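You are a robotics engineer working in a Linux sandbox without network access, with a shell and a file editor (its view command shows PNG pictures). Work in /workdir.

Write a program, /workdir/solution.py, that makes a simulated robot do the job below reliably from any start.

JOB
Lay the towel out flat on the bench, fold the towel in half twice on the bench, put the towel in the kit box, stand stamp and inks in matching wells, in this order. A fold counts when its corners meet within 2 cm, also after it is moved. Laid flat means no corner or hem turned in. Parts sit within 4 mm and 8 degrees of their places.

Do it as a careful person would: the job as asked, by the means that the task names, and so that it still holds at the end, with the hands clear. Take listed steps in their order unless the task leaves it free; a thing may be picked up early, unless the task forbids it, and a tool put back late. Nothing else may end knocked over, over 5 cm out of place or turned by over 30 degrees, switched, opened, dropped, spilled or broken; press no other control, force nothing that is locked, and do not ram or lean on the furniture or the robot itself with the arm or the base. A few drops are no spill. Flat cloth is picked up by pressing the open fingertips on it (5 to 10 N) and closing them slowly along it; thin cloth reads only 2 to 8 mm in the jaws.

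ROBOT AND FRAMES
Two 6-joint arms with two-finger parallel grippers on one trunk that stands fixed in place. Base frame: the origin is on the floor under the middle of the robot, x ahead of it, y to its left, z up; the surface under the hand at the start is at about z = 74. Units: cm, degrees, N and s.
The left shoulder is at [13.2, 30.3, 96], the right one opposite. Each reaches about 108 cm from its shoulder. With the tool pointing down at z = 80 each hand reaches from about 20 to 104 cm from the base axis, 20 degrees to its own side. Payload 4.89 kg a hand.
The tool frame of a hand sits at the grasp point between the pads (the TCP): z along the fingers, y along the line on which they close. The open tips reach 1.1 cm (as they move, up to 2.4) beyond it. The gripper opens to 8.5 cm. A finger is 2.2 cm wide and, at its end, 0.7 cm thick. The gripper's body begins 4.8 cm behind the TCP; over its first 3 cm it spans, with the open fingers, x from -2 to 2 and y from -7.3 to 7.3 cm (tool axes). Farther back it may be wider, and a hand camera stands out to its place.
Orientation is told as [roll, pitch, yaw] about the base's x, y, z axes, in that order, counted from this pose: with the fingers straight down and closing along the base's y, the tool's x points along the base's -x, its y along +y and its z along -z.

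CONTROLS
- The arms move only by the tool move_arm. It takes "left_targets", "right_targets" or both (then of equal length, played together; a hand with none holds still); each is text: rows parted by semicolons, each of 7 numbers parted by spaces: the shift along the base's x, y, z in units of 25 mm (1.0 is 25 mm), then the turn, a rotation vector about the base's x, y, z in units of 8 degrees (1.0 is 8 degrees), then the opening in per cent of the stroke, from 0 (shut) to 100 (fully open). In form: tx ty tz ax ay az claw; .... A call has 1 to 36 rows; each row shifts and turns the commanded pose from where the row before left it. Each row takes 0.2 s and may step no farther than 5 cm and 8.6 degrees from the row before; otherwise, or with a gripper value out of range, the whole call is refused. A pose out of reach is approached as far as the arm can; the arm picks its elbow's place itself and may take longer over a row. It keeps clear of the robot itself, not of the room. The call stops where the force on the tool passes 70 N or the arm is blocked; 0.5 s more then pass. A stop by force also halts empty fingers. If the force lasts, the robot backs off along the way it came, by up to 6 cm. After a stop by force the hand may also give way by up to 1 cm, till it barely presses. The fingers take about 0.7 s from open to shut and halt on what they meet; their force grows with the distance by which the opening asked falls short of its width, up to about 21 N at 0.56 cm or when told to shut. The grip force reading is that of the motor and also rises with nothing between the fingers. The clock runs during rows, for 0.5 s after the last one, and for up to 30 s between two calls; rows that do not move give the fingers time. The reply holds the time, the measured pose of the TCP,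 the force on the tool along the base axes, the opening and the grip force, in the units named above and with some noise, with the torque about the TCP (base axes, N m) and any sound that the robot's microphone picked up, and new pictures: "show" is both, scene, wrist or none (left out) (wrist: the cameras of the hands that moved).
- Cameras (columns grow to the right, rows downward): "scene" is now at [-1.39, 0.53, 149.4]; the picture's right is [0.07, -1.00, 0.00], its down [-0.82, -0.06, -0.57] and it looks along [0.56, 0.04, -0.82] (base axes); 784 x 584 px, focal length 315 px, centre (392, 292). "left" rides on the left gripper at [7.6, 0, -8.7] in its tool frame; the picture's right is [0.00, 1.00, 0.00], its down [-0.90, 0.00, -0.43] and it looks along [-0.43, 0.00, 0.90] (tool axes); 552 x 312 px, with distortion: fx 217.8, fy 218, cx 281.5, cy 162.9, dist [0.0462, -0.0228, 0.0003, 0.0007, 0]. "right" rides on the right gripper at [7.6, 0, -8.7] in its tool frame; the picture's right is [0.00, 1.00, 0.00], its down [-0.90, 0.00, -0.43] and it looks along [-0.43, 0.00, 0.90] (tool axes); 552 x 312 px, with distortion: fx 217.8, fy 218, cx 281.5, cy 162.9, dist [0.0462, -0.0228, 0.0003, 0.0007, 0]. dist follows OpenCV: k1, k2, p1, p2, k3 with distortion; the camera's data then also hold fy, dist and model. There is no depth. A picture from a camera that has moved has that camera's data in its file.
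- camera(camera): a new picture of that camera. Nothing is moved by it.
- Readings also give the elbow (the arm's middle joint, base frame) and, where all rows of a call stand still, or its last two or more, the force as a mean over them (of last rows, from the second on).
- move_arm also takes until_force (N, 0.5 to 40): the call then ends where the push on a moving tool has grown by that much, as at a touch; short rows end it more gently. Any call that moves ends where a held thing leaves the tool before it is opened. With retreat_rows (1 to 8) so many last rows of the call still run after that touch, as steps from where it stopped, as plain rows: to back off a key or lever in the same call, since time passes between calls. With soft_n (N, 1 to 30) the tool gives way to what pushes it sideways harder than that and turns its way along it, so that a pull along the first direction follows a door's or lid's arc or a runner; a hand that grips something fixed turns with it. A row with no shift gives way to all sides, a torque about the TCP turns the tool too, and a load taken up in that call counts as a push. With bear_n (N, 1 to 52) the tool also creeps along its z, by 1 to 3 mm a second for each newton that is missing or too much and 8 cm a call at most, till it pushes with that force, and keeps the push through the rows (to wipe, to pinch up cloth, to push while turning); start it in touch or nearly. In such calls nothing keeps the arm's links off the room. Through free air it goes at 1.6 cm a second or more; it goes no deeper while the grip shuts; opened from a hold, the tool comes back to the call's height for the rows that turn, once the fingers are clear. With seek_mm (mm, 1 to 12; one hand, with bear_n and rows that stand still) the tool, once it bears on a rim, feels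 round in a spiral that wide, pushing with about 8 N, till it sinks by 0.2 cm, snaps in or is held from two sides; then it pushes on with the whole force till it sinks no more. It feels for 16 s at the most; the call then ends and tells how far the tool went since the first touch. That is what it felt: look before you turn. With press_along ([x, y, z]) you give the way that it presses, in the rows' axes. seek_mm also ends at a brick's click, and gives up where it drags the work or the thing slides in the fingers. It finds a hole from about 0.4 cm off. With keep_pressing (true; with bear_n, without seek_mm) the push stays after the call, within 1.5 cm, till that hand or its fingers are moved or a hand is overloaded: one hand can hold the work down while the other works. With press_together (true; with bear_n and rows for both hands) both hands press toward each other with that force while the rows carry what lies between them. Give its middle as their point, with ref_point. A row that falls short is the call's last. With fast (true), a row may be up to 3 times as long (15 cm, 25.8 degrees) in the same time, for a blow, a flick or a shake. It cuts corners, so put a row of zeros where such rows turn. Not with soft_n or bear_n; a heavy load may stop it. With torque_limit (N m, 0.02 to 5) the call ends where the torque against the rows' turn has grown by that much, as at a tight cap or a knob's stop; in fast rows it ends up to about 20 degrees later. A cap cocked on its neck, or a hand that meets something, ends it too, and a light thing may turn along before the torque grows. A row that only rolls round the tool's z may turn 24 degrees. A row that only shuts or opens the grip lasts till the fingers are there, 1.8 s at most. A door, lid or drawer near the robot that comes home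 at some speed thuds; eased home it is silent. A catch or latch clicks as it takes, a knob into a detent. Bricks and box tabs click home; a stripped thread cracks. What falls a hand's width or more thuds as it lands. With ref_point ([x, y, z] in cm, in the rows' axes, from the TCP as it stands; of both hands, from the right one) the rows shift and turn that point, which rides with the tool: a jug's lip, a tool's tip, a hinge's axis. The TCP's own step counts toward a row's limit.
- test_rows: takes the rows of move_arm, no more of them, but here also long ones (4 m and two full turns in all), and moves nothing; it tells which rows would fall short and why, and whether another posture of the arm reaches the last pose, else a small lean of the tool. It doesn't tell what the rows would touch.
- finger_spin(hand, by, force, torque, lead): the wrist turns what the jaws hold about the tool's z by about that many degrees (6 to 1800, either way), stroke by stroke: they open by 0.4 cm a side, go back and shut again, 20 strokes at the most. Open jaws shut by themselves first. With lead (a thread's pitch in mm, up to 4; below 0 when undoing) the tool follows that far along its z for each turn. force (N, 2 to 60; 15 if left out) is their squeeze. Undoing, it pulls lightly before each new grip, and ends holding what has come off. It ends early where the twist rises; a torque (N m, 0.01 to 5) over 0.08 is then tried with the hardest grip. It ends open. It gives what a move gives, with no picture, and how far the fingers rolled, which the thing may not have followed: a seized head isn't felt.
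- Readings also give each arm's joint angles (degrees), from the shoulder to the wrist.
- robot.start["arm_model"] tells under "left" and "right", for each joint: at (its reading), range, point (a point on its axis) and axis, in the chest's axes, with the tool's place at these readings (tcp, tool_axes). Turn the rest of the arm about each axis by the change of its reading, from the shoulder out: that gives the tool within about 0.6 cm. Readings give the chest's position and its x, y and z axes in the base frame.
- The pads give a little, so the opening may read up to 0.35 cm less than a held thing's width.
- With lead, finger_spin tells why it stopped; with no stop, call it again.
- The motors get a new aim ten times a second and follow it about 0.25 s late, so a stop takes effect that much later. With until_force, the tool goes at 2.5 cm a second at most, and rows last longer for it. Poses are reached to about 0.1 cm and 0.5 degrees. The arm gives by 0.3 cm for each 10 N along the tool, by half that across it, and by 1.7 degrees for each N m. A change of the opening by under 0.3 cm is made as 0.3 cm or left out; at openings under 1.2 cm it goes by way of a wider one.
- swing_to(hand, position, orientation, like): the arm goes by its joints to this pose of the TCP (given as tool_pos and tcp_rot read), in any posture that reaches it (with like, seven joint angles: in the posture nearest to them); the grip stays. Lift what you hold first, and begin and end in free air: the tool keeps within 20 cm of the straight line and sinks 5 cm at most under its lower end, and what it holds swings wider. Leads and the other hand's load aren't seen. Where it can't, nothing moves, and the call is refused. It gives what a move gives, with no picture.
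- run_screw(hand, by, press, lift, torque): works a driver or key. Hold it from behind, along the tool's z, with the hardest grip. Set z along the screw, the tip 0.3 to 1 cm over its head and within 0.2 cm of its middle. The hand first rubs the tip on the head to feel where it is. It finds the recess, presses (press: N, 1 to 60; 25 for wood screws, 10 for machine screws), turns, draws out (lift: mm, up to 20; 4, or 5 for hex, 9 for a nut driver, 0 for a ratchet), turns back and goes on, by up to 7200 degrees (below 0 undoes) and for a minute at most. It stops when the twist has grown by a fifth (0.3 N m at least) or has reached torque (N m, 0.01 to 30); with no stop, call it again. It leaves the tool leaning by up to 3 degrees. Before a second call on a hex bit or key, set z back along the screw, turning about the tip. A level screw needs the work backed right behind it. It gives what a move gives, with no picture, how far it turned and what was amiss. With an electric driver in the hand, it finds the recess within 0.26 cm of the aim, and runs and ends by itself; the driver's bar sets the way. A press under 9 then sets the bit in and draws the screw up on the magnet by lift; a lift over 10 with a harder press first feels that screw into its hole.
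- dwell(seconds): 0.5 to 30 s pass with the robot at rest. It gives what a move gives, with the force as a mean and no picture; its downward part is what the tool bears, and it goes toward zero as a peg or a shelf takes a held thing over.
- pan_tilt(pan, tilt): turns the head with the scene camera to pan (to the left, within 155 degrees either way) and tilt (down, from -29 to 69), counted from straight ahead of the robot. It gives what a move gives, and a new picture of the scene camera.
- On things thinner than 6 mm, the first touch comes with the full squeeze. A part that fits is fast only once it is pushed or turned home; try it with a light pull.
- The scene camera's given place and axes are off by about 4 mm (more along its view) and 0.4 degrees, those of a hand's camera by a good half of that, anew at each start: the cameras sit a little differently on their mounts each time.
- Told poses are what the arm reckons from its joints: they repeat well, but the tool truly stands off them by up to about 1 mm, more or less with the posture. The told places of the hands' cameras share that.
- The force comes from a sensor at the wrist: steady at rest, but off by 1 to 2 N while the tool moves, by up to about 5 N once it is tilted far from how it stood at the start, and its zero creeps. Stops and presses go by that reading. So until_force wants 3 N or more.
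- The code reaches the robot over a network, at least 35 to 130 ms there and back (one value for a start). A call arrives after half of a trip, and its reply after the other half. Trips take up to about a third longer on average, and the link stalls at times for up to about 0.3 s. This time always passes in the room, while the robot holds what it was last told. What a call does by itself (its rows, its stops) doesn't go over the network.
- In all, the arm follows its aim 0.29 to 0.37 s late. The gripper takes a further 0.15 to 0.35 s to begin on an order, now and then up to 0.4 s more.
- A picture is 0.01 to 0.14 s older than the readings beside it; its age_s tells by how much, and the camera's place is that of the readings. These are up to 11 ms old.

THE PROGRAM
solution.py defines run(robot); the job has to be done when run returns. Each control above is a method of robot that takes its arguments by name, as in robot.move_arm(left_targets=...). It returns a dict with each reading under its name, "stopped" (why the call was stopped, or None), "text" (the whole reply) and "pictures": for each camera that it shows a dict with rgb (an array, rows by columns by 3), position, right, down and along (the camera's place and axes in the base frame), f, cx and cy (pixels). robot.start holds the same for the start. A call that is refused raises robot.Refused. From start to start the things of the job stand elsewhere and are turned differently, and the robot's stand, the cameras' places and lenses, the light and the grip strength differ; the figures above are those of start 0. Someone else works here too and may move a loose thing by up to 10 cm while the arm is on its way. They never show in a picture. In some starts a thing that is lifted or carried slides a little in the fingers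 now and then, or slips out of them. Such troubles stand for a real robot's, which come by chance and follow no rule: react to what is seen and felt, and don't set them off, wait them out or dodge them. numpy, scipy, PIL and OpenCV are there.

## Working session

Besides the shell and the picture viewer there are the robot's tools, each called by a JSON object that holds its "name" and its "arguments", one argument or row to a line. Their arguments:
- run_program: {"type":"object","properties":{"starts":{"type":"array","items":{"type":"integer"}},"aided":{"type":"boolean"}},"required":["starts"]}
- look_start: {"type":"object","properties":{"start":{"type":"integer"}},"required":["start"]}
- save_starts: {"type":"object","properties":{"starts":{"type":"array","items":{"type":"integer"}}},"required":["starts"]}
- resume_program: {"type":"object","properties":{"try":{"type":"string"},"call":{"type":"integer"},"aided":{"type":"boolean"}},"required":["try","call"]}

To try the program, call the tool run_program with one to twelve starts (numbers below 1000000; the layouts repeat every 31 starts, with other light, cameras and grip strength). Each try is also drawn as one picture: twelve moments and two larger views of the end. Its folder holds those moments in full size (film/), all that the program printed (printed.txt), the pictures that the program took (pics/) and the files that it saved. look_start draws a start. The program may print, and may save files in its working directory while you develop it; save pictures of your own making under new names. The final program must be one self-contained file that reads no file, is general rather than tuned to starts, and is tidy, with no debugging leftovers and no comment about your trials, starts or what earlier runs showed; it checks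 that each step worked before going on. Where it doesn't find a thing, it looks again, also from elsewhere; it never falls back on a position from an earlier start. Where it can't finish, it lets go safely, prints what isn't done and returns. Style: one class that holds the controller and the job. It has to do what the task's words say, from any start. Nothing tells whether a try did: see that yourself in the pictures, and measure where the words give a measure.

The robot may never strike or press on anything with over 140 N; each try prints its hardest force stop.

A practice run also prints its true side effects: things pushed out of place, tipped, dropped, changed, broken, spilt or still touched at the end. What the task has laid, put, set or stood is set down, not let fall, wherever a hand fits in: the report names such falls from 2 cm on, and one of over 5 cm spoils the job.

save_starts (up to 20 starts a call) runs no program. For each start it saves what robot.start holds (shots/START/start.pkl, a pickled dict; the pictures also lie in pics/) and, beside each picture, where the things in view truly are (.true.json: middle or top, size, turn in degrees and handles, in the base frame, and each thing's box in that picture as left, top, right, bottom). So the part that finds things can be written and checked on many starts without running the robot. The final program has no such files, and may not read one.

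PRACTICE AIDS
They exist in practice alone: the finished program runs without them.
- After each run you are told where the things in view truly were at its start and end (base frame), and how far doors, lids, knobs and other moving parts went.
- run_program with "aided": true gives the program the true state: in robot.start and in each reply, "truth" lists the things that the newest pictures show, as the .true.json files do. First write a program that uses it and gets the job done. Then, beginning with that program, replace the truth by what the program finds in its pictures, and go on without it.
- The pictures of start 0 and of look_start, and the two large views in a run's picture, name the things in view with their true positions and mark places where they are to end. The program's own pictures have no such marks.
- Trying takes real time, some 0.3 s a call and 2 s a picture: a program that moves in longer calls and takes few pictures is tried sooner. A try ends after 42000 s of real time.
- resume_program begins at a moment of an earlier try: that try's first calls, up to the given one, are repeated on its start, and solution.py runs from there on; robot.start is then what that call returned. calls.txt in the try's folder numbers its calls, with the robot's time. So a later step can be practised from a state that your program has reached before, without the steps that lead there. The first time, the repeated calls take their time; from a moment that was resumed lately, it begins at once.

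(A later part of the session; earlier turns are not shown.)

```bash
cd /workdir && python3 dev/sp.py 044 && for s in 0 1 3 4 7 9 12 16 17 22 26 29; do echo "== $s"; grep -a '>> \(FLAT\|ERR\|BOXED\)' runs/044_start$s/log.txt | cut -c1-150; done; python3 dev/gs.py 044
```

```text
044_start0 36>74d 74>97 27>38 38>57d 57>96 86>98
044_start1 35>69d 69>50 50>59 59>98 98>97 99>98 99>99
044_start3 40>55d 55>46 46>54d 54>41 41>53d 31>92 92>89 89>88
044_start4 34>75 75>85 37>50d 50>80 80>86 86>91 91>91 91>83
044_start7 35>86 86>98 37>55d
044_start9 32>59d 59>73 73>99 99>99 99>99 79>99 100>99
044_start12 37>56d 56>86 86>87 87>97
044_start16 39>92 96>99 49>77 77>98
044_start17 32>60d 42>97 98>87 31>57d 57>56
044_start22 36>74d 74>97 46>89 44>53 53>96
044_start26 35>52 52>73 73>79 79>77 77>38 41>46 46>76 76>81 81>39 39>54d
044_start29 33>53d 53>97 99>95 95>99 99>97 97>26 35>60d
== 0
>> FLAT 90 207 side -1 wing 6.5
>> ERR 166 the towel's corners don't meet
>> FLAT 284 700 side -1 wing 4.5
>> ERR 297 the towel slipped from a hand
    j.phase=''; shape=j.lay_flat(); j.wing=(6.5,4.5)[(k+k0)%2]; log('>> FLAT',j.n,round(j.state['time']),'side',j.held_side(shape),'wing',j.wing)
== 1
    j.phase=''; shape=j.lay_flat(); j.wing=(6.5,4.5)[(k+k0)%2]; log('>> FLAT',j.n,round(j.state['time']),'side',j.held_side(shape),'wing',j.wing)
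== 3
>> FLAT 295 723 side -1 wing 6.5
>> BOXED 398 944
== 4
    j.phase=''; shape=j.lay_flat(); j.wing=(6.5,4.5)[(k+k0)%2]; log('>> FLAT',j.n,round(j.state['time']),'side',j.held_side(shape),'wing',j.wing)
== 7
>> FLAT 139 347 side -1 wing 6.5
>> BOXED 256 644
    j.phase=''; shape=j.lay_flat(); j.wing=(6.5,4.5)[(k+k0)%2]; log('>> FLAT',j.n,round(j.state['time']),'side',j.held_side(shape),'wing',j.wing)
== 9
    j.phase=''; shape=j.lay_flat(); j.wing=(6.5,4.5)[(k+k0)%2]; log('>> FLAT',j.n,round(j.state['time']),'side',j.held_side(shape),'wing',j.wing)
== 12
>> FLAT 200 466 side -1 wing 6.5
>> BOXED 316 740
    j.phase=''; shape=j.lay_flat(); j.wing=(6.5,4.5)[(k+k0)%2]; log('>> FLAT',j.n,round(j.state['time']),'side',j.held_side(shape),'wing',j.wing)
== 16
>> FLAT 126 298 side -1 wing 6.5
>> ERR 240 the towel hangs over the wall of the box
    j.phase=''; shape=j.lay_flat(); j.wing=(6.5,4.5)[(k+k0)%2]; log('>> FLAT',j.n,round(j.state['time']),'side',j.held_side(shape),'wing',j.wing)
== 17
    j.phase=''; shape=j.lay_flat(); j.wing=(6.5,4.5)[(k+k0)%2]; log('>> FLAT',j.n,round(j.state['time']),'side',j.held_side(shape),'wing',j.wing)
== 22
>> FLAT 105 271 side -1 wing 4.5
>> ERR 165 the end of the folded towel could not be pinched
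>> FLAT 334 780 side -1 wing 6.5
>> ERR 421 the towel's corners don't meet
== 26
    j.phase=''; shape=j.lay_flat(); j.wing=(6.5,4.5)[(k+k0)%2]; log('>> FLAT',j.n,round(j.state['time']),'side',j.held_side(shape),'wing',j.wing)
== 29
    j.phase=''; shape=j.lay_flat(); j.wing=(6.5,4.5)[(k+k0)%2]; log('>> FLAT',j.n,round(j.state['time']),'side',j.held_side(shape),'wing',j.wing)
044_start0 
  FLAT 90 207 side -1 wing 6.5 w0.2,0.23 f1.hold@111 1.5/2.5 w0.2,0.23 f1.rel@115 0.2/2.1 f1.br@122 0.2/1.4 f1.see@126 0.2/1.4 f2.see@134 0.2/1.4 w0.95 f2.hold@143 18.2/1.4 w0.95 f2.rel@147 25.7/1.3 f2.br@153 25.6/1.3 f2.br@159 25.9/1.1 bx.see@166 25.9/1.1 ERR 166 the towel's corners don't meet 
  FLAT 284 700 side -1 wing 4.5 w0.16,0.23 ERR 297 the towel slipped from a hand
044_start1 
044_start3 
  FLAT 295 723 side -1 wing 6.5 w0.0,0.2 f1.hold@306 31.9/33.5 w0.0 f1.rel@310 31.9/33.5 w0.2 f1.hold@328 2.7/3.7 w0.2,0.17 f1.rel@332 1.8/1.5 f1.br@338 1.8/1.5 f1.see@342 1.8/1.5 f2.see@353 1.8/1.5 w0.28 f2.hold@361 8.8 w0.28 f2.rel@365 2.9 bx.see@371 2.9 w0.39 bx.mv@380 2.2 bx.mv@382 3.1 bx.hold@383 3.1 w0.39 bx.rel@387 3.1 bx.br@393 3.5 bx.see@398 3.5 BOXED 398 944
044_start4 
044_start7 
  FLAT 139 347 side -1 wing 6.5 w0.16,0.12 f1.hold@150 32.0/32.3 w0.12 f1.rel@154 33.3/32.3 w0.16 f1.hold@172 3.1/2.6 w0.16,0.16 f1.rel@176 1.2/1.9 f1.br@183 1.2/1.9 f1.see@188 1.2/1.9 f2.see@196 1.2/1.9 w0.27 f2.hold@205 6.1 w0.27 f2.rel@209 2.0 f2.br@216 2.0 f2.br@222 1.5 bx.see@228 1.5 w0.35 bx.mv@237 2.5 bx.mv@239 2.5 bx.hold@240 2.5 w0.35 bx.rel@244 2.5 bx.br@251 2.9 bx.see@256 2.9 BOXED 256 644
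044_start9 
044_start12 
  FLAT 200 466 side -1 wing 6.5 w0.08,0.27 f1.hold@211 32.0/32.3 w0.08 f1.rel@215 32.0/33.6 w0.19 f1.hold@233 2.6/3.3 w0.16,0.27 f1.rel@237 1.6/0.8 f1.br@244 1.2/0.5 f1.see@249 1.2/0.5 f2.see@257 1.2/0.5 w0.41 f2.hold@266 6.3 w0.35 f2.rel@270 2.5 f2.br@277 2.3 f2.br@283 1.7 bx.see@289 1.7 w0.35 bx.mv@298 1.8 bx.mv@300 2.5 bx.hold@301 2.5 w0.32 bx.rel@305 2.4 bx.br@311 2.5 bx.see@316 2.5 BOXED 316 740
044_start16 
  FLAT 126 298 side -1 wing 6.5 w0.0,0.19 f1.hold@137 32.5/32.6 w0.0 f1.rel@141 32.5/32.6 w0.19 f1.hold@159 2.2/1.7 w0.19,0.19 f1.rel@163 2.0/1.5 f1.br@170 2.0/1.3 f1.see@176 2.0/1.3 f2.see@184 2.0/1.3 w0.32 f2.hold@193 9.9 w0.35 f2.rel@197 7.7 f2.br@204 2.9 f2.br@210 2.9 bx.see@214 2.9 w0.99 bx.mv@222 3.5 bx.mv@224 3.3 bx.hold@225 3.3 w1.02 bx.rel@229 3.3 bx.br@235 4.0 bx.see@240 4.0 ERR 240 the towel hangs over the wall of the box
044_start17 
044_start22 
  FLAT 105 271 side -1 wing 4.5 w0.0,0.25 f1.hold@116 33.5/31.1 w0.0 f1.rel@120 33.5/31.1 w0.2 f1.hold@138 3.3/2.2 w0.2,0.25 f1.rel@142 1.1/0.2 f1.br@149 1.0/0.2 f1.see@153 1.0/0.2 f2.see@161 1.0/0.2 f2.see@163 1.0/0.2 f2.see@165 1.0/0.2 ERR 165 the end of the folded towel could not be pinched 
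  FLAT 334 780 side -1 wing 6.5 w0.0,0.2 f1.hold@345 33.2/31.8 w0.0 f1.rel@349 33.2/31.8 w0.17 f1.hold@367 3.0/2.3 w0.17,0.2 f1.rel@371 1.9/0.5 f1.br@378 1.6/0.5 f1.see@382 1.6/0.5 f2.see@390 1.6/0.5 w0.36 f2.hold@399 9.1 w0.36 f2.rel@403 6.4 f2.br@409 4.2 f2.br@415 3.6 bx.see@421 3.5 ERR 421 the towel's corners don't meet
044_start26 
044_start29 
```

```bash
cd /workdir && cat src/50_towel_hold.py src/55_smooth.py
```

```text
    # ------------------------------------------------------------------ handling cloth

    def plan_grips(self, tips, bite=BITES[0], held=None):
        """The best way to pinch a tip with each of these hands, beside those `held`; or None."""
        options = {hand: list(self.grips_on(hand, tip, bite)) for hand, tip in tips.items()}
        options.update({hand: [grip] for hand, grip in (held or {}).items()})
        return self.cheapest(options, bite + 0.8)

    def grips_on(self, hand, tip, bite):
        """The ways to pinch a tip that leave the wrist free to turn it as far as planned.

        One finger stands on the cloth and the other sweeps the tip toward it.
        """
        now, hem = self.pose(hand)[3], tip.hem
        for swing in (0, 15, -15, 30, -30, 42, -42):
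            out = self.toward(self.heading(tip.out) + swing)
            across, turns, slant = self.leftward(out), np.zeros(2), 0.0
            if hem:
                slant = np.clip(np.degrees(np.arcsin(SIDE[hand] * out @ hem.left)), 0, 60)
                turns += hem.turn + self.wrap(self.heading(hem.out) - self.heading(out))
                turns[1] += hem.way * SIDE[hand] * slant
            inset = 2.2 * np.sin(np.radians(swing)) * min(abs(swing) / 45, 1)
            middle = tip.point + inset * across - (bite - 0.8) / 2 * out
            for pose in self.stances(hand, middle, out, 2.0, bite + 0.8):
                twist = abs(self.posture(hand, pose).twist + turns).max()
                if twist < WRIST_RANGE:
                    cost = (abs(swing) / 30 + (np.hypot(*pose[4:6]) / 30) ** 2 + twist / 600
                            + abs(pose[3] - now) / 900)
                    yield SimpleNamespace(pose=pose, out=out, bite=bite, cost=cost, tip=tip, slant=slant,
                                          hung_yaw=pose[3] + turns[0], last_yaw=pose[3] + turns[1])

    def was_laid(self, tip):
        return any(self.gap(tip.point, place) < 6.5 for place in self.laid)

    def stances(self, hand, middle, out, roll, opening):
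        """The poses that set both fingertips on the bench round a point, one further `out`."""
        feet = middle + np.outer((-1, 0, 1), (opening / 2 + 0.4) * out)
        if self.footing(feet) < 1.7:
            return
        across = self.leftward(out)
        across *= np.sign(across @ (middle - self.arms[hand].base[:2]))
        for yaw in self.heading(out) + np.array([-90, 90]):
            lean = 0
            while lean < MAX_LEAN:
                heel = min(lean / 12, 1.0) * across
                pose = self.at(middle + heel, BENCH_Z, yaw, lean * across - roll * out)
                easy = self.comfortable(hand, self.shifted(pose, z=BENCH_Z + 2))
                if easy and self.headroom(pose, opening) > 0.5:
                    yield self.unwound(hand, pose)
                lean += 10 if easy or not lean else 2

    def close_up(self, grips):
        """For each hand, a closer look at the tip that it is about to pinch."""
        poses = {hand: self.viewpoint(hand, grip.tip.point - grip.tip.out, 22, [grip.pose[3]])
                 for hand, grip in grips.items()}
        self.travel(poses, over=BENCH_Z + 8, opening=STROKE)
        return {hand: self.same_tip(self.silhouette([self.picture(hand)], grip.tip.point, 13, 0.07),
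                                    grip.tip) for hand, grip in grips.items()}

    def same_tip(self, shape, tip, within=4.0):
        """A tip seen before, moved to where a closer view shows it."""
        tips = [other for other in (self.tips_of(shape) if shape else [])
                if self.gap(other.point, tip.point) < within and other.out @ tip.out > 0.2]
        if not tips:
            raise RuntimeError("the towel is not where it was")
        same = min(tips, key=lambda other: other.blunt + self.gap(other.point, tip.point) / 3)
        return self.changed(tip, point=same.point, out=tip.out if same.out @ tip.out > 0.85 else same.out)

    def pinch(self, grips, thickness=0.0):
        """Press the open fingertips on the cloth and shut them, the inner one staying in place."""
        self.touch_down({hand: grip.pose for hand, grip in grips.items()},
                        {hand: grip.bite + 0.8 for hand, grip in grips.items()})
        force, rows = (10, 10) if thickness else (8, 7)
        self.stroke({hand: grip.out for hand, grip in grips.items()}, 0.0, force, (4, rows, 3),
                    thickness)
        self.lift(grips, 1.5, step=1.0)

    def touch_down(self, poses, openings):
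        """Bring the hands over these poses and lower each until its fingertips rest there."""
        self.opening.update(openings)
        self.travel({hand: self.shifted(pose, z=BENCH_Z + 2.8) for hand, pose in poses.items()},
                    over=BENCH_Z + 9)
        for hand, pose in poses.items():
            self.move({hand: [self.shifted(pose, z=BENCH_Z - 1.2)]}, step=0.4, ease=1, until_force=3.5)

    def stroke(self, ways, opening, force, timing, thickness=0.0):
        """Bear on the cloth and move the jaws, one finger staying put and one going its way.

        `timing` counts the rows before, during and after the jaws' motion.
        """
        before, during, after = timing
        rows = {}
        for hand, way in ways.items():
            widths = np.linspace(self.opening[hand], opening, during + 1)
            widths = np.pad(widths, (before, after), "edge")
            shifts = widths / 2 - 0.005 * (-1) ** np.arange(len(widths))
            sinking = self.shortening(np.maximum(widths, widths[0]))
            changes = np.column_stack([np.outer(shifts, way), -sinking, 0 * widths,
                                       -np.outer(self.roll_over(thickness, widths), way)])
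            rows[hand] = self.rows_along(hand, self.pose(hand) + changes - changes[0])
            rows[hand][:, 6] = 100 * widths[1:] / STROKE
            self.opening[hand] = opening
        self.send(rows, bear_n=force)

    @staticmethod
    def roll_over(step, opening):
        """The roll that sets the outer fingertip lower than the inner one by this step."""
        return np.minimum(np.degrees(step / (opening + 0.7)), 16 * abs(step))

    @staticmethod
    def shortening(opening):
        """How far the fingertips draw back as the jaws open."""
        return 1.3 * (np.maximum(opening, 0) / STROKE) ** 2.5

    def lift(self, hands, by, **options):
        return self.move({hand: [self.raised(self.pose(hand), by)] for hand in hands}, **options)

    def stance(self, hand, middle, out, opening, roll=0.0):
        """The most upright stance that leaves the wrist free to turn both ways; or None."""
        now = self.pose(hand)[3]
        poses = [pose for pose in self.stances(hand, middle, out, roll, opening)
                 if abs(self.posture(hand, pose).twist) < 125]
        return min(poses, key=lambda pose: np.hypot(*pose[4:6]) + abs(pose[3] - now) / 30,
                   default=None)

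    def holding(self):
        return [hand for hand in HANDS if self.opening[hand] == 0 and self.width(hand) > 0.06]

    def carry(self, paths, **options):
        """A move with cloth in the hands, which must still be there afterwards."""
        self.go(paths, **options)
        if set(paths) - set(self.holding()):
            raise RuntimeError("the towel slipped from a hand")

    def laying_pose(self, hand, point, z, yaw, out):
        """A pose for setting an edge down with the fingers sloping along the cloth."""
        other = OTHER[hand]
        beside = self.parked(other)
        if other in self.holding():
            beside = self.shifted(self.risen(other, z), point - self.pose(hand)[:2], z)
        for slope in (35, 28, 20, 10, 0):
            pose = self.leaned(hand, self.at(point, z, yaw, -slope * out))
            if (not self.posture(hand, pose).cramped
                    and not self.overhang(hand, self.shifted(pose, 2.5 * out))
                    and self.room_between({hand: pose, other: beside}) > ARM_GAP
                    and min(self.headroom(self.shifted(pose, by), 1.6) for by in (0, 2 * out)) > 0.7):
                break
        return pose

    def release(self, outs, draw=3.5):
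        """Open the hands and draw them out from under the cloth."""
        self.set_jaws(outs, 1.6)
        poses = {hand: self.pose(hand) for hand in outs}
        self.move({hand: [self.shifted(pose, (draw - 1) * outs[hand], pose[2] + 0.5),
                          self.shifted(pose, draw * outs[hand], pose[2] + 3),
                          self.at(pose[:2] + draw * outs[hand], BENCH_Z + 8, pose[3])]
                   for hand, pose in poses.items()}, step=2.5)
        self.shake_off(outs)

    def release_corners(self, hem):
        """Let go of two laid corners; one whose tip is doubled under is left standing."""
        outs = {hand: self.toward(self.pose(hand)[3] + 90) for hand in HANDS}
        outs = {hand: hem.way * np.sign(out @ self.site.ahead) * out for hand, out in outs.items()}
        self.laid = [self.pose(hand)[:2] + 2 * outs[hand] for hand in HANDS]
        tucked = [hand for hand in HANDS if self.width(hand) > DOUBLED and hem.way == hem.side]
        if tucked:
            self.move({hand: [self.at(self.pose(hand)[:2] + 0.7 * outs[hand], BENCH_Z + 0.5,
                                      self.pose(hand)[3])] for hand in tucked})
        self.release({hand: out * (hand not in tucked) for hand, out in outs.items()})

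    def shake_off(self, hands):
        """Open wide before rising, so that no cloth stays draped on a finger."""
        self.set_jaws(hands, STROKE)
        self.lift(hands, 5)

    def put_down(self):
        """Lower whatever cloth is held onto a free part of the bench and take the hands away."""
        hands = self.holding()
        if len(hands) == 2 and self.pose("right")[2] > BENCH_Z + 20:
            self.set_jaws([hands.pop()], STROKE)
        paths = {hand: [self.shifted(self.pose(hand), z=BENCH_Z + 3)] for hand in hands}
        if len(hands) == 1 and self.pose(hands[0])[2] > BENCH_Z + 20:
            pose, points = self.pose(hands[0]), self.bench.grid.points[..., :2]
            cost = np.linalg.norm(points - pose[:2], axis=2)
            cost += 9 * np.maximum(14 - np.minimum(self.bench.clear, self.bench.inside), 0)
            for hand in {"left", *hands}:
                cost += 9 * np.maximum(np.linalg.norm(points - self.arms[hand].base[:2], axis=2) - 90, 0)
            above = self.at(points.reshape(-1, 2)[cost.argmin()], BENCH_Z + 50, pose[3])
            paths = {hands[0]: [above, self.shifted(above, z=BENCH_Z + 4)]}
            self.towel_near = above[:2]
            self.make_way(hands[0], paths[hands[0]])
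        if hands:
            self.move(paths, step=3.0, ease=6)
        self.set_jaws(HANDS, 3.0)
        self.move({hand: [self.risen(hand, BENCH_Z + 8)] for hand in HANDS})
        self.shake_off(HANDS)

    # ------------------------------------------------------------------ laying the towel flat

    def lay_flat(self):
        """Work on the towel until its outline is the whole rectangle, and give that outline.

        What is folded on top is scooped outward; what is tucked under comes on top when the
        towel is turned over.
        """
        areas, tolerance = [], 1.1
        for _ in range(30):
            try:
                shape = self.find_towel()
                if self.lies_open(shape):
                    shape, flat = self.smooth_out(shape, tolerance)
                    if flat:
                        return shape
                    tolerance = min(tolerance + 0.1, 1.4)
                areas.append(shape.area)
                stuck = len(areas) > 4 and max(areas[-4:]) < 1.03 * max(areas[:-4])
                grips = None if stuck and shape.area < 0.9 * TOWEL_AREA else self.best_pair(shape)
                if grips:
                    self.spread(grips)
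                else:
                    areas = []
                    self.draw_out(shape)
            except RuntimeError:
                self.put_down()
        raise RuntimeError("the towel would not lie flat")

    def lies_open(self, shape):
        sides, corners = self.misfit(shape, TOWEL_SHORT, TOWEL_LONG)
        return sides < 2.3 and corners < 4.2

    def draw_out(self, shape):
        """Take the likeliest corner in the left hand and trail the towel out from it."""
        def cost(grip):
            return (grip.tip.angle / 30 + 0.3 * grip.cost + 2 * self.misses_at(grip.tip)
                    - self.gap(grip.tip.point, shape.centre) / 8)

        grips = [grip for tip in self.tips_of(shape) if self.clearance(tip.point) > 1.5
                 for grip in self.grips_on("left", tip, BITES[0])]
        if grips:
            self.take({"left": min(grips, key=cost)}, (3.4, 4.2, 5.4))
            self.trail()
        else:
            self.fetch(shape)

    def fetch(self, shape):
        """Take the towel by its middle and set it down where its corners can be got at."""
        grips = [self.edge_grip(hand, shape.centre + 3 * out, out, 6.0, 0.0)
                 for hand in HANDS for out in self.toward(np.arange(0, 180, 30)).T]
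        grip = min(filter(None, grips), key=lambda grip: np.hypot(*grip.pose[4:6]), default=None)
        if grip is None:
            raise RuntimeError("the towel is out of reach")
        self.pinch({grip.hand: grip})
        self.lift([grip.hand], 45, step=3.0)
        self.put_down()

    def misses_at(self, tip):
        return sum(self.gap(tip.point, point) < 3 for point in self.misses)

    def take(self, grips, bites=BITES):
        """Look closely and pinch, again where a hand gets no firm hold.  Gives the grips made."""
        held = {}
        for bite in bites:
            self.misses += [grip.tip.point for hand, grip in grips.items() if hand not in held]
            tips = self.close_up({hand: grip for hand, grip in grips.items() if hand not in held})
            grips = self.plan_grips(tips, bite, held)
            if grips is None:
                break
            self.pinch({hand: grips[hand] for hand in tips})
            held = {hand: grip for hand, grip in grips.items() if self.width(hand) > FIRM}
            if len(held) == len(grips):
                self.misses = []
                return grips
            self.release({hand: grip.out for hand, grip in grips.items() if hand not in held})
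        raise RuntimeError("a corner could not be pinched")

    def trail(self):
        """Let the towel hang from the left hand, then lay it in a line toward the right one."""
        def merit(line):
            spans = {hand: np.linalg.norm(line - arm.base[:2], axis=1)
                     for hand, arm in self.arms.items()}
            room = np.minimum(self.clearance(line), self.on_bench(line) + 1) - TRAIL_WIDTHS
            return 0.25 * self.gap(line[0], line[-1]) + min(
                2, room.min(), 90 - spans["left"][0], 95 - spans["left"][-1], 95 - spans["right"][-1])

        heads = [self.on_site(ahead, left) for ahead in (-9, -4, 1, 6) for left in (-29, -25, -21)]
        ways = [length * self.toward(self.site.angle + turn)
                for turn in (90, 80, 100, 70, 110, 60, 50) for length in (57, 52, 46)]
        tail, *_, head = max((np.linspace(head + way, head, len(TRAIL_WIDTHS))
                              for way in ways for head in heads), key=merit)
        start = self.pose("left")
        yaw = start[3] + np.clip(self.wrap(self.heading(head - tail) + 90 - start[3], 180), -60, 60)
        yaw = np.clip(yaw, -130, 110)
        high = BENCH_Z + TOWEL_DIAGONAL + 8
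        rise = [self.shifted(start, z=high), self.at(tail, high, yaw), self.at(tail, high - 8, yaw)]
        self.make_way("left", rise + [self.at(head, BENCH_Z + 1.5, yaw)])
        self.carry({"left": rise}, step=4.0, ease=6)
        self.carry({"left": [self.at(head, BENCH_Z + 1.5, yaw)]}, step=3.0, ease=5)
        self.release({"left": self.unit(head - tail)})
        self.towel_near, self.laid = self.site.centre, [head]

    def plan_pair(self, tips, way):
        """Grips on the two ends of what may be a hem, to lay it near or far; or None."""
        left = self.unit(tips["left"].point - tips["right"].point)
        ahead = -self.leftward(left)
        side = FAR if (tips["left"].out + tips["right"].out) @ ahead > 0 else NEAR
        hem = SimpleNamespace(left=left, out=side * ahead, side=side, way=way,
                              turn=self.wrap(self.heading(self.site.left) - self.heading(left)))
        return self.plan_grips({hand: self.changed(tip, hem=hem) for hand, tip in tips.items()})

    def doubt(self, shape, first, second):
        """How unlikely two tips are to be the ends of a long hem or, less useful, of a diagonal."""
        span, share = self.gap(first.point, second.point), shape.area / TOWEL_AREA
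        beside = (shape.outline - first.point) @ self.leftward(self.unit(second.point - first.point))
        as_hem = (max(TOWEL_LONG - 4 - span, 3 * (span - TOWEL_LONG - 0.5), 0) / 4
                  + max(min(beside.max(), -beside.min()) - 3, 0) / (16 if share > 0.5 else 6)
                  + 1.6 * (0.7 - self.runs_with_weave(shape, first.point, second.point))
                  + 2 * (share < 0.33))
        as_diagonal = 1.7 + 2 * (share > 0.5) + max(TOWEL_DIAGONAL - 7 - span, 0) / 4
        return min(as_hem, as_diagonal) + sum(0.8 * tip.blunt + 0.2 * self.misses_at(tip)
                                              for tip in (first, second))

    def best_pair(self, shape):
        """Grips on the two most promising tips, and rather not on those that were just laid."""
        options, wide_open = [], shape.area > 0.65 * TOWEL_AREA
        for ends in combinations([tip for tip in self.tips_of(shape) if tip.angle < 147], 2):
            first, second = (tip.point for tip in ends)
            if (self.gap(first, second) > TOWEL_SHORT + 3
                    or wide_open and abs((first - second) @ self.site.left) > TOWEL_SHORT - 2):
                nearness = (shape.centre - (first + second) / 2) @ self.site.ahead
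                doubt = self.doubt(shape, *ends) + wide_open * nearness / 20
                doubt += 1.5 * all(map(self.was_laid, ends))
                options.append((doubt, ends))
        best, least = None, 4.5
        for doubt, ends in sorted(options, key=lambda option: option[0]):
            for left, right in permutations(ends):
                if doubt > least or self.unit(left.point - right.point) @ self.site.left < -0.2:
                    continue
                grips = self.plan_pair({"left": left, "right": right}, NEAR)
                if grips:
                    cost = doubt + 0.1 * sum(grip.cost for grip in grips.values())
                    if cost < least:
                        best, least = grips, cost
        return best

    def tauten(self, most, shares):
        """Draw the hands apart until the cloth pulls.  Gives the span at which it is just taut."""
        across = (self.pose("left") - self.pose("right"))[:2]
        extra = most * self.unit(across) - across
        self.move({hand: [self.shifted(self.pose(hand), SIDE[hand] * share * extra)]
                   for hand, share in shares.items()},
                  step=0.4 * max(shares.values()) ** 1.5, ease=1, until_force=3)
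        return self.gap(*map(self.pose, HANDS)) - 1.2

    def spread(self, grips):
        """Hang the towel from two corners, pull it taut, and lay it on the site."""
        grips = self.take(grips)
        hem, starts = grips["left"].tip.hem, {hand: self.pose(hand) for hand in HANDS}
        span = self.gap(*starts.values()) - 1.5

        def abreast(ahead, z, span, aside=0.0):
            return {hand: self.at(self.on_site(ahead, aside + SIDE[hand] * span / 2), BENCH_Z + z,
                                  grips[hand].hung_yaw) for hand in HANDS}

        hung = abreast(0, TOWEL_SHORT + 4, span, min(span - TOWEL_LONG + 5, 0) / 2)
        self.carry({hand: self.arc(starts[hand], hung[hand], ((0.2, 20), (1, TOWEL_SHORT + 4)))
                    for hand in HANDS}, step=3.5, ease=6)
        span = self.tauten(TOWEL_DIAGONAL, {"left": 1.0, "right": 0.0})
        if self.holding() == ["left"] or (span < TOWEL_SHORT and len(self.holding()) == 2):
            self.set_jaws(["right"], STROKE)
            self.trail()
            return
        drop = TOWEL_SHORT - 2.2 if span < TOWEL_LONG else TOWEL_AREA / TOWEL_DIAGONAL
        hung = abreast(PAD_SHORT + 6.5, drop + 4.3, span - 0.8)
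        self.carry({hand: [hung[hand]] for hand in HANDS}, step=3.0, ease=5)
        sweep = [abreast(PAD_SHORT + ahead, drop + z, span - 0.4) for ahead, z in SWEEP]
        self.play({hand: [np.append(poses[hand][:3], self.pose(hand)[3:]) for poses in sweep]
                   for hand in HANDS}, [1] * len(SWEEP), fast=True)
        paths = {}
        for hand, grip in grips.items():
            places = [self.on_site(PAD_SHORT - drop, SIDE[hand] * half)
                      for half in np.arange(span / 2, 12, -0.5)]
            out = -self.toward(self.site.angle - SIDE[hand] * grip.slant)
            place = next((place for place in places if self.elbow_room(place + 3 * out) > 2.6), places[-1])
            last = self.laying_pose(hand, place, BENCH_Z + 1.0, grip.last_yaw, out)
            paths[hand] = self.arc(self.pose(hand), last, ((0.89, 3.0), (1, 1.0)))
        self.carry(paths, step=2.5, ease=3)
        self.release_corners(hem)
        self.towel_near = self.site.centre


    # ------------------------------------------------------------------ smoothing

    def smooth_out(self, shape, tolerance):
        """Scoop out turned edges while that helps.  Gives the outline, and whether it is flat."""
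        if not self.well_placed(shape) and self.slide(shape):
            shape = self.find_towel()
        self.lay_out(filter(self.was_laid, self.corners_of(shape)[self.held_side(shape)].values()), 1)
        before = np.inf
        while True:
            shape = self.scan(shape)
            if not self.lies_open(shape):
                return shape, False
            flaws = [flaw for flaw in self.flaws_of(shape) if flaw.size > 0.9]
            total = sum(flaw.size for flaw in flaws)
            if not flaws or total > 0.8 * before:
                return shape, all(flaw.size < tolerance for flaw in flaws)
            self.scoop(flaws, 1)
            before = total

    def held_side(self, shape):
        """The side of the open towel whose corners were held last."""
        return NEAR if any(map(self.was_laid, self.corners_of(shape)[NEAR].values())) else FAR

    def well_placed(self, shape):
        """Whether an open towel lies clear on the bench, with room for the hands at its corners."""
        room = min(self.clearance(shape.outline).min(), self.on_bench(shape.outline).min() - 1)
        return self.gap(shape.centre, self.site.centre) < 1.5 or (
            room > 1.0 and all(self.plan_pair(pair, -side) for side, pair in self.corners_of(shape).items()))

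    def flaws_of(self, shape):
        """Where an open towel's corners and sides should end, which way, and how much they lack."""
        box = self.box_round(shape)
        lacks = np.maximum(np.tile([TOWEL_SHORT, TOWEL_LONG], 2) - box.sides - 0.6, 0)
        for i, (corner, size) in enumerate(zip(box.corners, box.missing)):
            along = self.unit(box.corners[i - 3] - corner)
            out = -self.leftward(along)
            crease = shape.outline[np.linalg.norm(shape.outline - corner, axis=1) < 1.1 * size + 0.1]
            yield SimpleNamespace(point=corner, size=size,
                                  out=self.unit(corner - crease.mean(axis=0) + 0.3 * (out - along)))
            way, notch = ((shape.outline - corner) @ np.column_stack([along, -out])).T
            lack = np.interp(way, [0, box.sides[i]], [lacks[i - 1], lacks[i - 3]])
            ends = np.linspace(5, box.sides[i] - 5, 3 + i % 2)
            for first, last in zip(ends, ends[1:]):
                own = (way > first) & (way < last) & (notch < 12)
                worst = np.argmax(np.where(own, notch - 0.05 * abs(way - (first + last) / 2), -np.inf))
                yield SimpleNamespace(point=corner + way[worst] * along + lack[worst] * out, out=out,
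                                      size=0.85 * (notch[worst] + lack[worst]))

    def pressings(self, hand, points):
        """The ways for the shut fingertips to go from point to point on the bench without turning."""
        now, heading = self.pose(hand)[3], self.heading(points[1] - points[0])
        lean = 1.05 * max((self.leaned(hand, self.at(point, BENCH_Z + 2, 0.0))[4:6] for point in points),
                          key=np.linalg.norm)
        floor = TRAY_Z if self.depth_in_bay(points[0]) > 0 else BENCH_Z
        for turn in (-90, 90, 0, 180):
            pose = self.unwound(hand, self.at(points[0], floor, heading + turn, lean))
            pose[2] += abs(self.turn_of(pose).as_matrix()[2, :2]) @ FINGERTIP_HALVES
            last = self.shifted(pose, points[1] - points[0])
            if all(self.comfortable(hand, end, 0.4) and self.headroom(end, 0.0) > 0.6
                   for end in (pose, last)):
                yield SimpleNamespace(pose=pose, last=last,
                                      cost=(turn % 180 == 0) + abs(pose[3] - now) / 300)

    def hover(self, stands, height):
        self.travel({hand: self.raised(stand.pose, height) for hand, stand in stands.items()},
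                    over=BENCH_Z + 8, opening=0.0)

    def lay_out(self, edges, layers):
        """Lay down edges that stand up where they were just held."""
        self.scoop([SimpleNamespace(point=edge.point, out=edge.out, size=2.4) for edge in edges], layers, 2)

    def scoop(self, flaws, layers, passes=None):
        """Share flaws out between the hands, and work on two at a time where there is room."""
        queues = {hand: [] for hand in HANDS}
        for flaw in flaws:
            line = flaw.point - np.outer([2 * flaw.size + 3.0, 1.0], flaw.out)
            leftish = (flaw.point - self.site.centre) @ self.site.left > 0
            for hand in HANDS if leftish else HANDS[::-1]:
                stands = list(self.pressings(hand, line)) if self.footing(line) > 1.2 else []
                for stand in stands:
                    stand.body = np.vstack([self.body(hand, end, 0.0) for end in (stand.pose, stand.last)])
                if stands:
                    queues[hand].append((flaw, stands))
                    break
        while any(queues.values()):
            options = {hand: queue[0][1] for hand, queue in queues.items() if queue}
            stands = self.cheapest(options, 0.0) or self.cheapest(dict([options.popitem()]), 0.0)
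            self.scoop_at(stands, {hand: queues[hand].pop(0)[0] for hand in stands}, layers, passes)

    def scoop_at(self, stands, flaws, layers, passes):
        """Feel the cloth's height, then go for each flap's free edge from ever nearer its crease."""
        self.hover(stands, 1.2)
        self.play({hand: [self.pose(hand)] for hand in stands}, [4], bear_n=4, press_along=[0, 0, -1])
        ends = {hand: self.shifted(stand.last, z=self.pose(hand)[2]) for hand, stand in stands.items()}
        largest = max(flaw.size for flaw in flaws.values())
        wide = passes or (largest > KINK + 0.3) * 2 * min(round(0.7 + 0.7 * largest), 4)
        for most, count in ((np.inf, wide), (KINK, 4)):
            for shares in np.linspace(1, 0, count).reshape(-1, 2):
                self.play({hand: np.vstack([self.scoop_path(ends[hand], flaw.out, min(flaw.size + 0.2, most),
                                                            share, layers) for share in shares])
                           for hand, flaw in flaws.items()}, 2 * SCOOP_ROWS)

    def scoop_path(self, end, out, flap, share, layers):
        """One pass: down behind a flap's edge, a little way on, up with it, over, and down on it.

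        The finger never drags under load, which would stretch the cloth or shift the towel.
        """
        low, edge = LAYER * layers + 0.15, flap - 0.4 + 1.2 * share * flap
        backs = [edge + 0.9] * 3 + [edge, edge - 0.45 * flap, 0.6 * flap - 0.5] + [0.5 * flap - 0.8] * 3
        heights = [flap + 1.2, low, low, low, low + 0.55 * flap - 0.15, low + 0.3 * flap, 0, 0, flap + 1.2]
        return [self.shifted(end, -max(back, 0) * out, end[2] + height)
                for back, height in zip(np.minimum.accumulate(backs), heights)]

    def slide(self, shape):
        """Press on both ends of the open towel and slide it onto the site.  False if it can't."""
        corners = self.box_round(shape).corners
        middle, left = corners.mean(axis=0), self.unit([1, 1, -1, -1] @ corners)
        leading = np.sign((self.site.centre - middle) @ self.site.ahead)
        for lead, half in product((9 * leading, 0, -9 * leading), (18, 13)):
            places = {hand: [middle - lead * self.leftward(left) + SIDE[hand] * half * left,
                             self.on_site(lead, SIDE[hand] * half)] for hand in HANDS}
            stands = self.cheapest({hand: list(self.pressings(hand, places[hand])) for hand in HANDS}, 0.0)
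            if stands:
                self.hover(stands, 0.9)
                self.play({hand: self.pose(hand) + np.outer([0, 1, 1], stand.last - stand.pose)
                           for hand, stand in stands.items()}, [4, 13, 1], bear_n=4, press_along=[0, 0, -1])
                self.lift(HANDS, 7)
                self.laid = [self.on_site(*np.array([-self.leftward(left), left]) @ (place - middle))
                             for place in self.laid]
                self.towel_near = self.site.centre
                return True
        return False
```

```bash
cd /workdir && cat dev/sp2.py | head -50; python3 dev/sp2.py 044 | cut -c1-260
```

```text
# hem spreads: span found, span laid, near side afterwards
import sys,glob,re; sys.path.insert(0,'dev'); from t5 import *
for pre in sys.argv[1:]:
  for run in sorted(glob.glob('runs/'+pre+'*'),key=lambda r:int(r.split('start')[1])):
    R={r[0]:r for r in recs(run)}; L=open(run+'/log.txt').read().split('\n'); o=[]
    for i,l in enumerate(L):
        if not re.match(r'>> spread \d',l): continue
        seen=[m for m in L[i:] if m.startswith('>> SEEN')]
        if not seen or float(seen[0].split()[6])<.84: continue
        span=float([m for m in L[:i] if m.startswith('>> span')][-1].split()[2]); mv=[m for m in L[:i] if re.search('spread/(carry|play)',m)][-1]
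        P=[np.array(re.search(' '+h+r'\[([^\]]*)\]',mv).group(1).split(','),float) for h in 'lr']
        before=float([m for m in L[:i] if m.startswith('>> SEEN')][-1].split()[6])
        g=[[x for m in L[:i] if m.startswith('>> pinch') for x in re.findall(' '+h+r' w ([\d.]+) c(\d) \[([^\]]*)\] lean \d+ sl (\d+)',m)][-1] for h in 'lr']
        print(run[5:8],run[14:],seen[0].split()[2],before,'>',seen[0].split()[6],'span',span,'laid %.1f'%np.linalg.norm(P[0][:2]-P[1][:2]),*[f"w{x[0]} c{x[1]} {','.join(x[2].split())} s{x[3]} |" for x in g],re.sub(' +',' ',' '.join(re.findall(r'\[[^\]]*\]',seen[0])[:2])))
044 0 77 0.74 > 0.97 span 42.5 laid 42.5 w0.2 c0 0.1,-0.2,0.6 s44 | w0.16 c1 -0.,-1.3,0.3 s43 | [33.7 46.3 34.3 47.6] [0.2 0.5 0.1 0.7]
044 0 271 0.58 > 0.96 span 44.0 laid 44.0 w0.2 c0 0.,0.1,0.3 s46 | w0.2 c1 0.1,-0.8,0.9 s48 | [33.9 46.1 34. 47.1] [0.7 0.2 0.2 0.7]
044 0 328 0.86 > 0.98 span 41.9 laid 41.9 w0.29 c3 0.,1.4,0.9 s47 | w0.23 c2 0.1,0.3,-0.1 s40 | [34.3 46.6 34. 47.2] [0.5 1.4 0.9 1.4]
044 1 109 0.59 > 0.98 span 43.7 laid 43.6 w0.23 c3 -0.6,-2.5,-1.3 s60 | w0.19 c2 -0.,0.2,0.5 s60 | [33.8 47.4 34.4 46.9] [0.9 3.3 0.1 0.4]
044 1 154 0.98 > 0.97 span 44.6 laid 44.7 w0.15 c0 -0.,0.1,0.2 s49 | w0.19 c1 -0.,0.1,0.9 s44 | [34. 46.9 34.3 47.7] [2.9 0.2 1.1 0.8]
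044 1 209 0.99 > 0.98 span 40.1 laid 40.1 w0.19 c3 -1.8,2.4,-1.2 s27 | w0.19 c2 0.,0.1,0. s47 | [34.5 47.1 34.1 47.4] [0.4 3.3 0.5 0.6]
044 1 267 0.99 > 0.99 span 44.7 laid 44.7 w0.15 c0 0.,0.1,0.2 s49 | w0.23 c1 0.1,-0.,1.1 s39 | [34.2 47.1 34.2 47.7] [1.9 0.1 1. 0.7]
044 3 214 0.31 > 0.92 span 41.3 laid 41.3 w0.17 c1 0.,-0.,0.7 s50 | w0.87 c0 0.4,0.1,1. s60 | [31.6 45.4 34.1 47.8] [1.1 1. 0.4 1.2]
044 3 239 0.92 > 0.89 span 41.7 laid 41.7 w0.17 c2 0.1,-0.2,0.9 s48 | w0.2 c3 0.,-0.3,-0.1 s60 | [28.6 43.7 36.3 47.2] [1. 0.5 1.7 1.1]
044 3 264 0.89 > 0.88 span 42.5 laid 42.7 w0.17 c1 0.1,0.,0.9 s48 | w0.17 c0 0.,-0.5,0.8 s45 | [30.5 44.6 31.3 48.2] [1.3 0.1 0.1 1.5]
044 4 77 0.75 > 0.85 span 41.3 laid 41.3 w0.2 c2 -0.1,0.1,0.1 s33 | w0.16 c3 -0.,-0.6,1.4 s12 | [36.4 43.8 31. 39.6] [2.5 1. 0.3 0.6]
044 4 220 0.8 > 0.86 span 41.3 laid 41.5 w0.24 c1 0.1,0.8,0.5 s44 | w0.24 c0 0.1,-1.,-0.2 s52 | [34. 36.1 37.1 55. ] [8. 0.3 2.5 2.2]
044 4 244 0.86 > 0.91 span 42.5 laid 42.2 w0.24 c2 0.,0.3,1.7 s51 | w0.2 c3 0.1,-0.8,1.2 s60 | [30.8 43.7 35.1 47.6] [1.1 1.2 1.5 1.5]
044 4 267 0.91 > 0.91 span 42.3 laid 42.0 w0.28 c1 0.1,0.4,0.4 s47 | w0.2 c0 0.2,-0.8,-0.1 s44 | [30.7 43.8 34.8 48.2] [1.5 0.1 1.3 1.4]
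044 7 44 0.35 > 0.86 span 41.2 laid 41.1 w0.16 c1 0.,0.1,0.2 s26 | w0.16 c0 0.1,0.8,1.1 s55 | [41.4 32.2 29.8 61.7] [14.2 0.1 0.5 0.9]
044 7 75 0.86 > 0.98 span 42.4 laid 42.4 w0.2 c2 0.1,-0.5,1.5 s46 | w0.16 c3 0.,0.1,0. s45 | [34.2 46.6 34.6 48.3] [1.1 0.1 0.8 1.2]
044 9 99 0.73 > 0.99 span 42.9 laid 42.8 w0.21 c3 0.,-0.2,-0. s52 | w0.21 c2 0.1,-0.5,1.8 s56 | [35.1 46.8 33.5 47.5] [0.6 1. 1.2 0.6]
044 9 147 0.99 > 0.99 span 41.9 laid 41.9 w0.16 c0 -0.,-0.3,0.3 s43 | w0.23 c1 0.1,-1.1,0.8 s41 | [34.2 46.8 34.8 47.8] [1.1 0.5 1.8 0.5]
044 9 192 0.99 > 0.99 span 42.4 laid 42.5 w0.29 c3 0.1,0.6,-0.1 s29 | w0.21 c2 0.,-0.4,0.8 s45 | [34.9 47. 34.9 47.9] [0.4 1.3 0.5 2. ]
044 9 267 0.79 > 0.99 span 42.9 laid 42.8 w0.23 c3 -0.,0.7,-0.1 s31 | w0.21 c2 0.1,-0.2,0. s48 | [35.1 47.3 34.6 47.4] [0.3 1.9 1. 2.1]
044 9 321 1.0 > 0.99 span 41.8 laid 41.9 w0.21 c0 -0.,-0.3,0.3 s45 | w0.23 c1 1.,-3.4,0.4 s28 | [34.6 46.8 34.9 47.9] [0.7 0.2 1.7 0.5]
044 12 78 0.56 > 0.86 span 42.9 laid 42.8 w0.16 c1 0.1,-0.2,1.1 s50 | w0.32 c0 -2.1,-2.7,0.5 s45 | [36.2 46.4 28.2 41.2] [1.1 1.2 0.4 0.2]
044 12 97 0.86 > 0.87 span 35.5 laid 35.6 w0.16 c2 0.1,0.3,0.1 s49 | w0.19 c3 -3.4,1.,-0.5 s35 | [34.9 40.9 33.6 44.9] [0.6 0.9 0.3 0.6]
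044 12 126 0.87 > 0.97 span 39.5 laid 39.5 w0.16 c1 0.1,0.2,1.6 s45 | w0.16 c0 0.,-1.9,2.6 s60 | [34.8 46.5 33.7 47.5] [1. 0.1 0.8 1. ]
044 16 52 0.39 > 0.92 span 42.8 laid 42.9 w0.32 c3 0.,-1.,-0.1 s5 | w0.26 c2 0.,-2.,0.6 s60 | [34.4 45.3 33.1 45.3] [0.7 1.4 0.3 1.8]
044 16 91 0.96 > 0.99 span 40.0 laid 40.1 w0.16 c0 0.,0.3,0.6 s50 | w0.19 c1 0.1,-1.4,2.7 s60 | [33.5 46.3 35.2 47.7] [1.2 0. 0.7 0.3]
044 16 322 0.77 > 0.98 span 40.3 laid 40.4 w0.26 c1 0.5,2.1,-1.1 s51 | w0.16 c0 0.,-0.7,1. s58 | [34.8 46.9 34. 47.1] [0.6 1.9 0.6 2. ]
044 17 101 0.42 > 0.97 span 41.0 laid 41.0 w0.23 c1 0.1,-0.4,0.6 s60 | w0.21 c0 0.1,-0.6,2.8 s60 | [33.9 46.3 34.1 47.3] [0.9 1.2 0.3 0.5]
044 17 157 0.98 > 0.87 span 40.3 laid 40.4 w0.16 c2 -0.1,1.,-0.6 s60 | w0.16 c3 0.1,-1.,-0.7 s46 | [28.5 46.9 31.7 46.8] [1.6 0.6 0.3 1. ]
044 22 68 0.74 > 0.97 span 41.5 laid 41.4 w0.17 c0 0.1,0.3,0.9 s49 | w0.2 c1 0.6,-0.9,-1.3 s56 | [33.9 47.1 34.6 46.9] [0.5 0.9 1.8 1.8]
044 22 243 0.46 > 0.89 span 44.0 laid 44.1 w0.28 c0 -0.3,3.2,-1.2 s60 | w0.28 c1 0.2,-0.5,0. s60 | [33.7 37.9 35.3 53.4] [6.6 0.1 2. 0.2]
044 22 323 0.53 > 0.96 span 40.7 laid 40.6 w0.2 c0 0.1,0.2,1.1 s42 | w0.28 c1 0.1,-0.,-0.2 s60 | [34.1 46.5 34.4 47.1] [0.9 0.1 1.9 0.3]
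044 29 79 0.53 > 0.97 span 42.3 laid 42.4 w0.15 c0 0.1,0.4,2.7 s60 | w0.25 c1 0.1,-0.1,0.7 s53 | [34.2 46.8 34.4 47. ] [3.1 0.5 0.1 1.1]
044 29 124 0.99 > 0.95 span 42.3 laid 42.3 w0.29 c3 -0.9,-2.8,-1. s60 | w0.15 c2 0.,0.1,1.3 s46 | [33.1 45.8 34.2 47.5] [0.7 2.9 0.3 0.8]
044 29 171 0.95 > 0.99 span 42.9 laid 42.9 w0.15 c0 0.1,-0.3,0.8 s40 | w0.21 c1 0.1,-0.,0.6 s44 | [34. 46.9 34.7 48. ] [2.4 0.8 0.3 0.5]
044 29 213 0.99 > 0.97 span 42.0 laid 42.1 w0.29 c3 -0.1,-1.6,-0.7 s53 | w0.15 c2 0.,0.,0.8 s46 | [34.3 46.5 33.4 47.6] [0.6 2.3 0.5 0.6]
```

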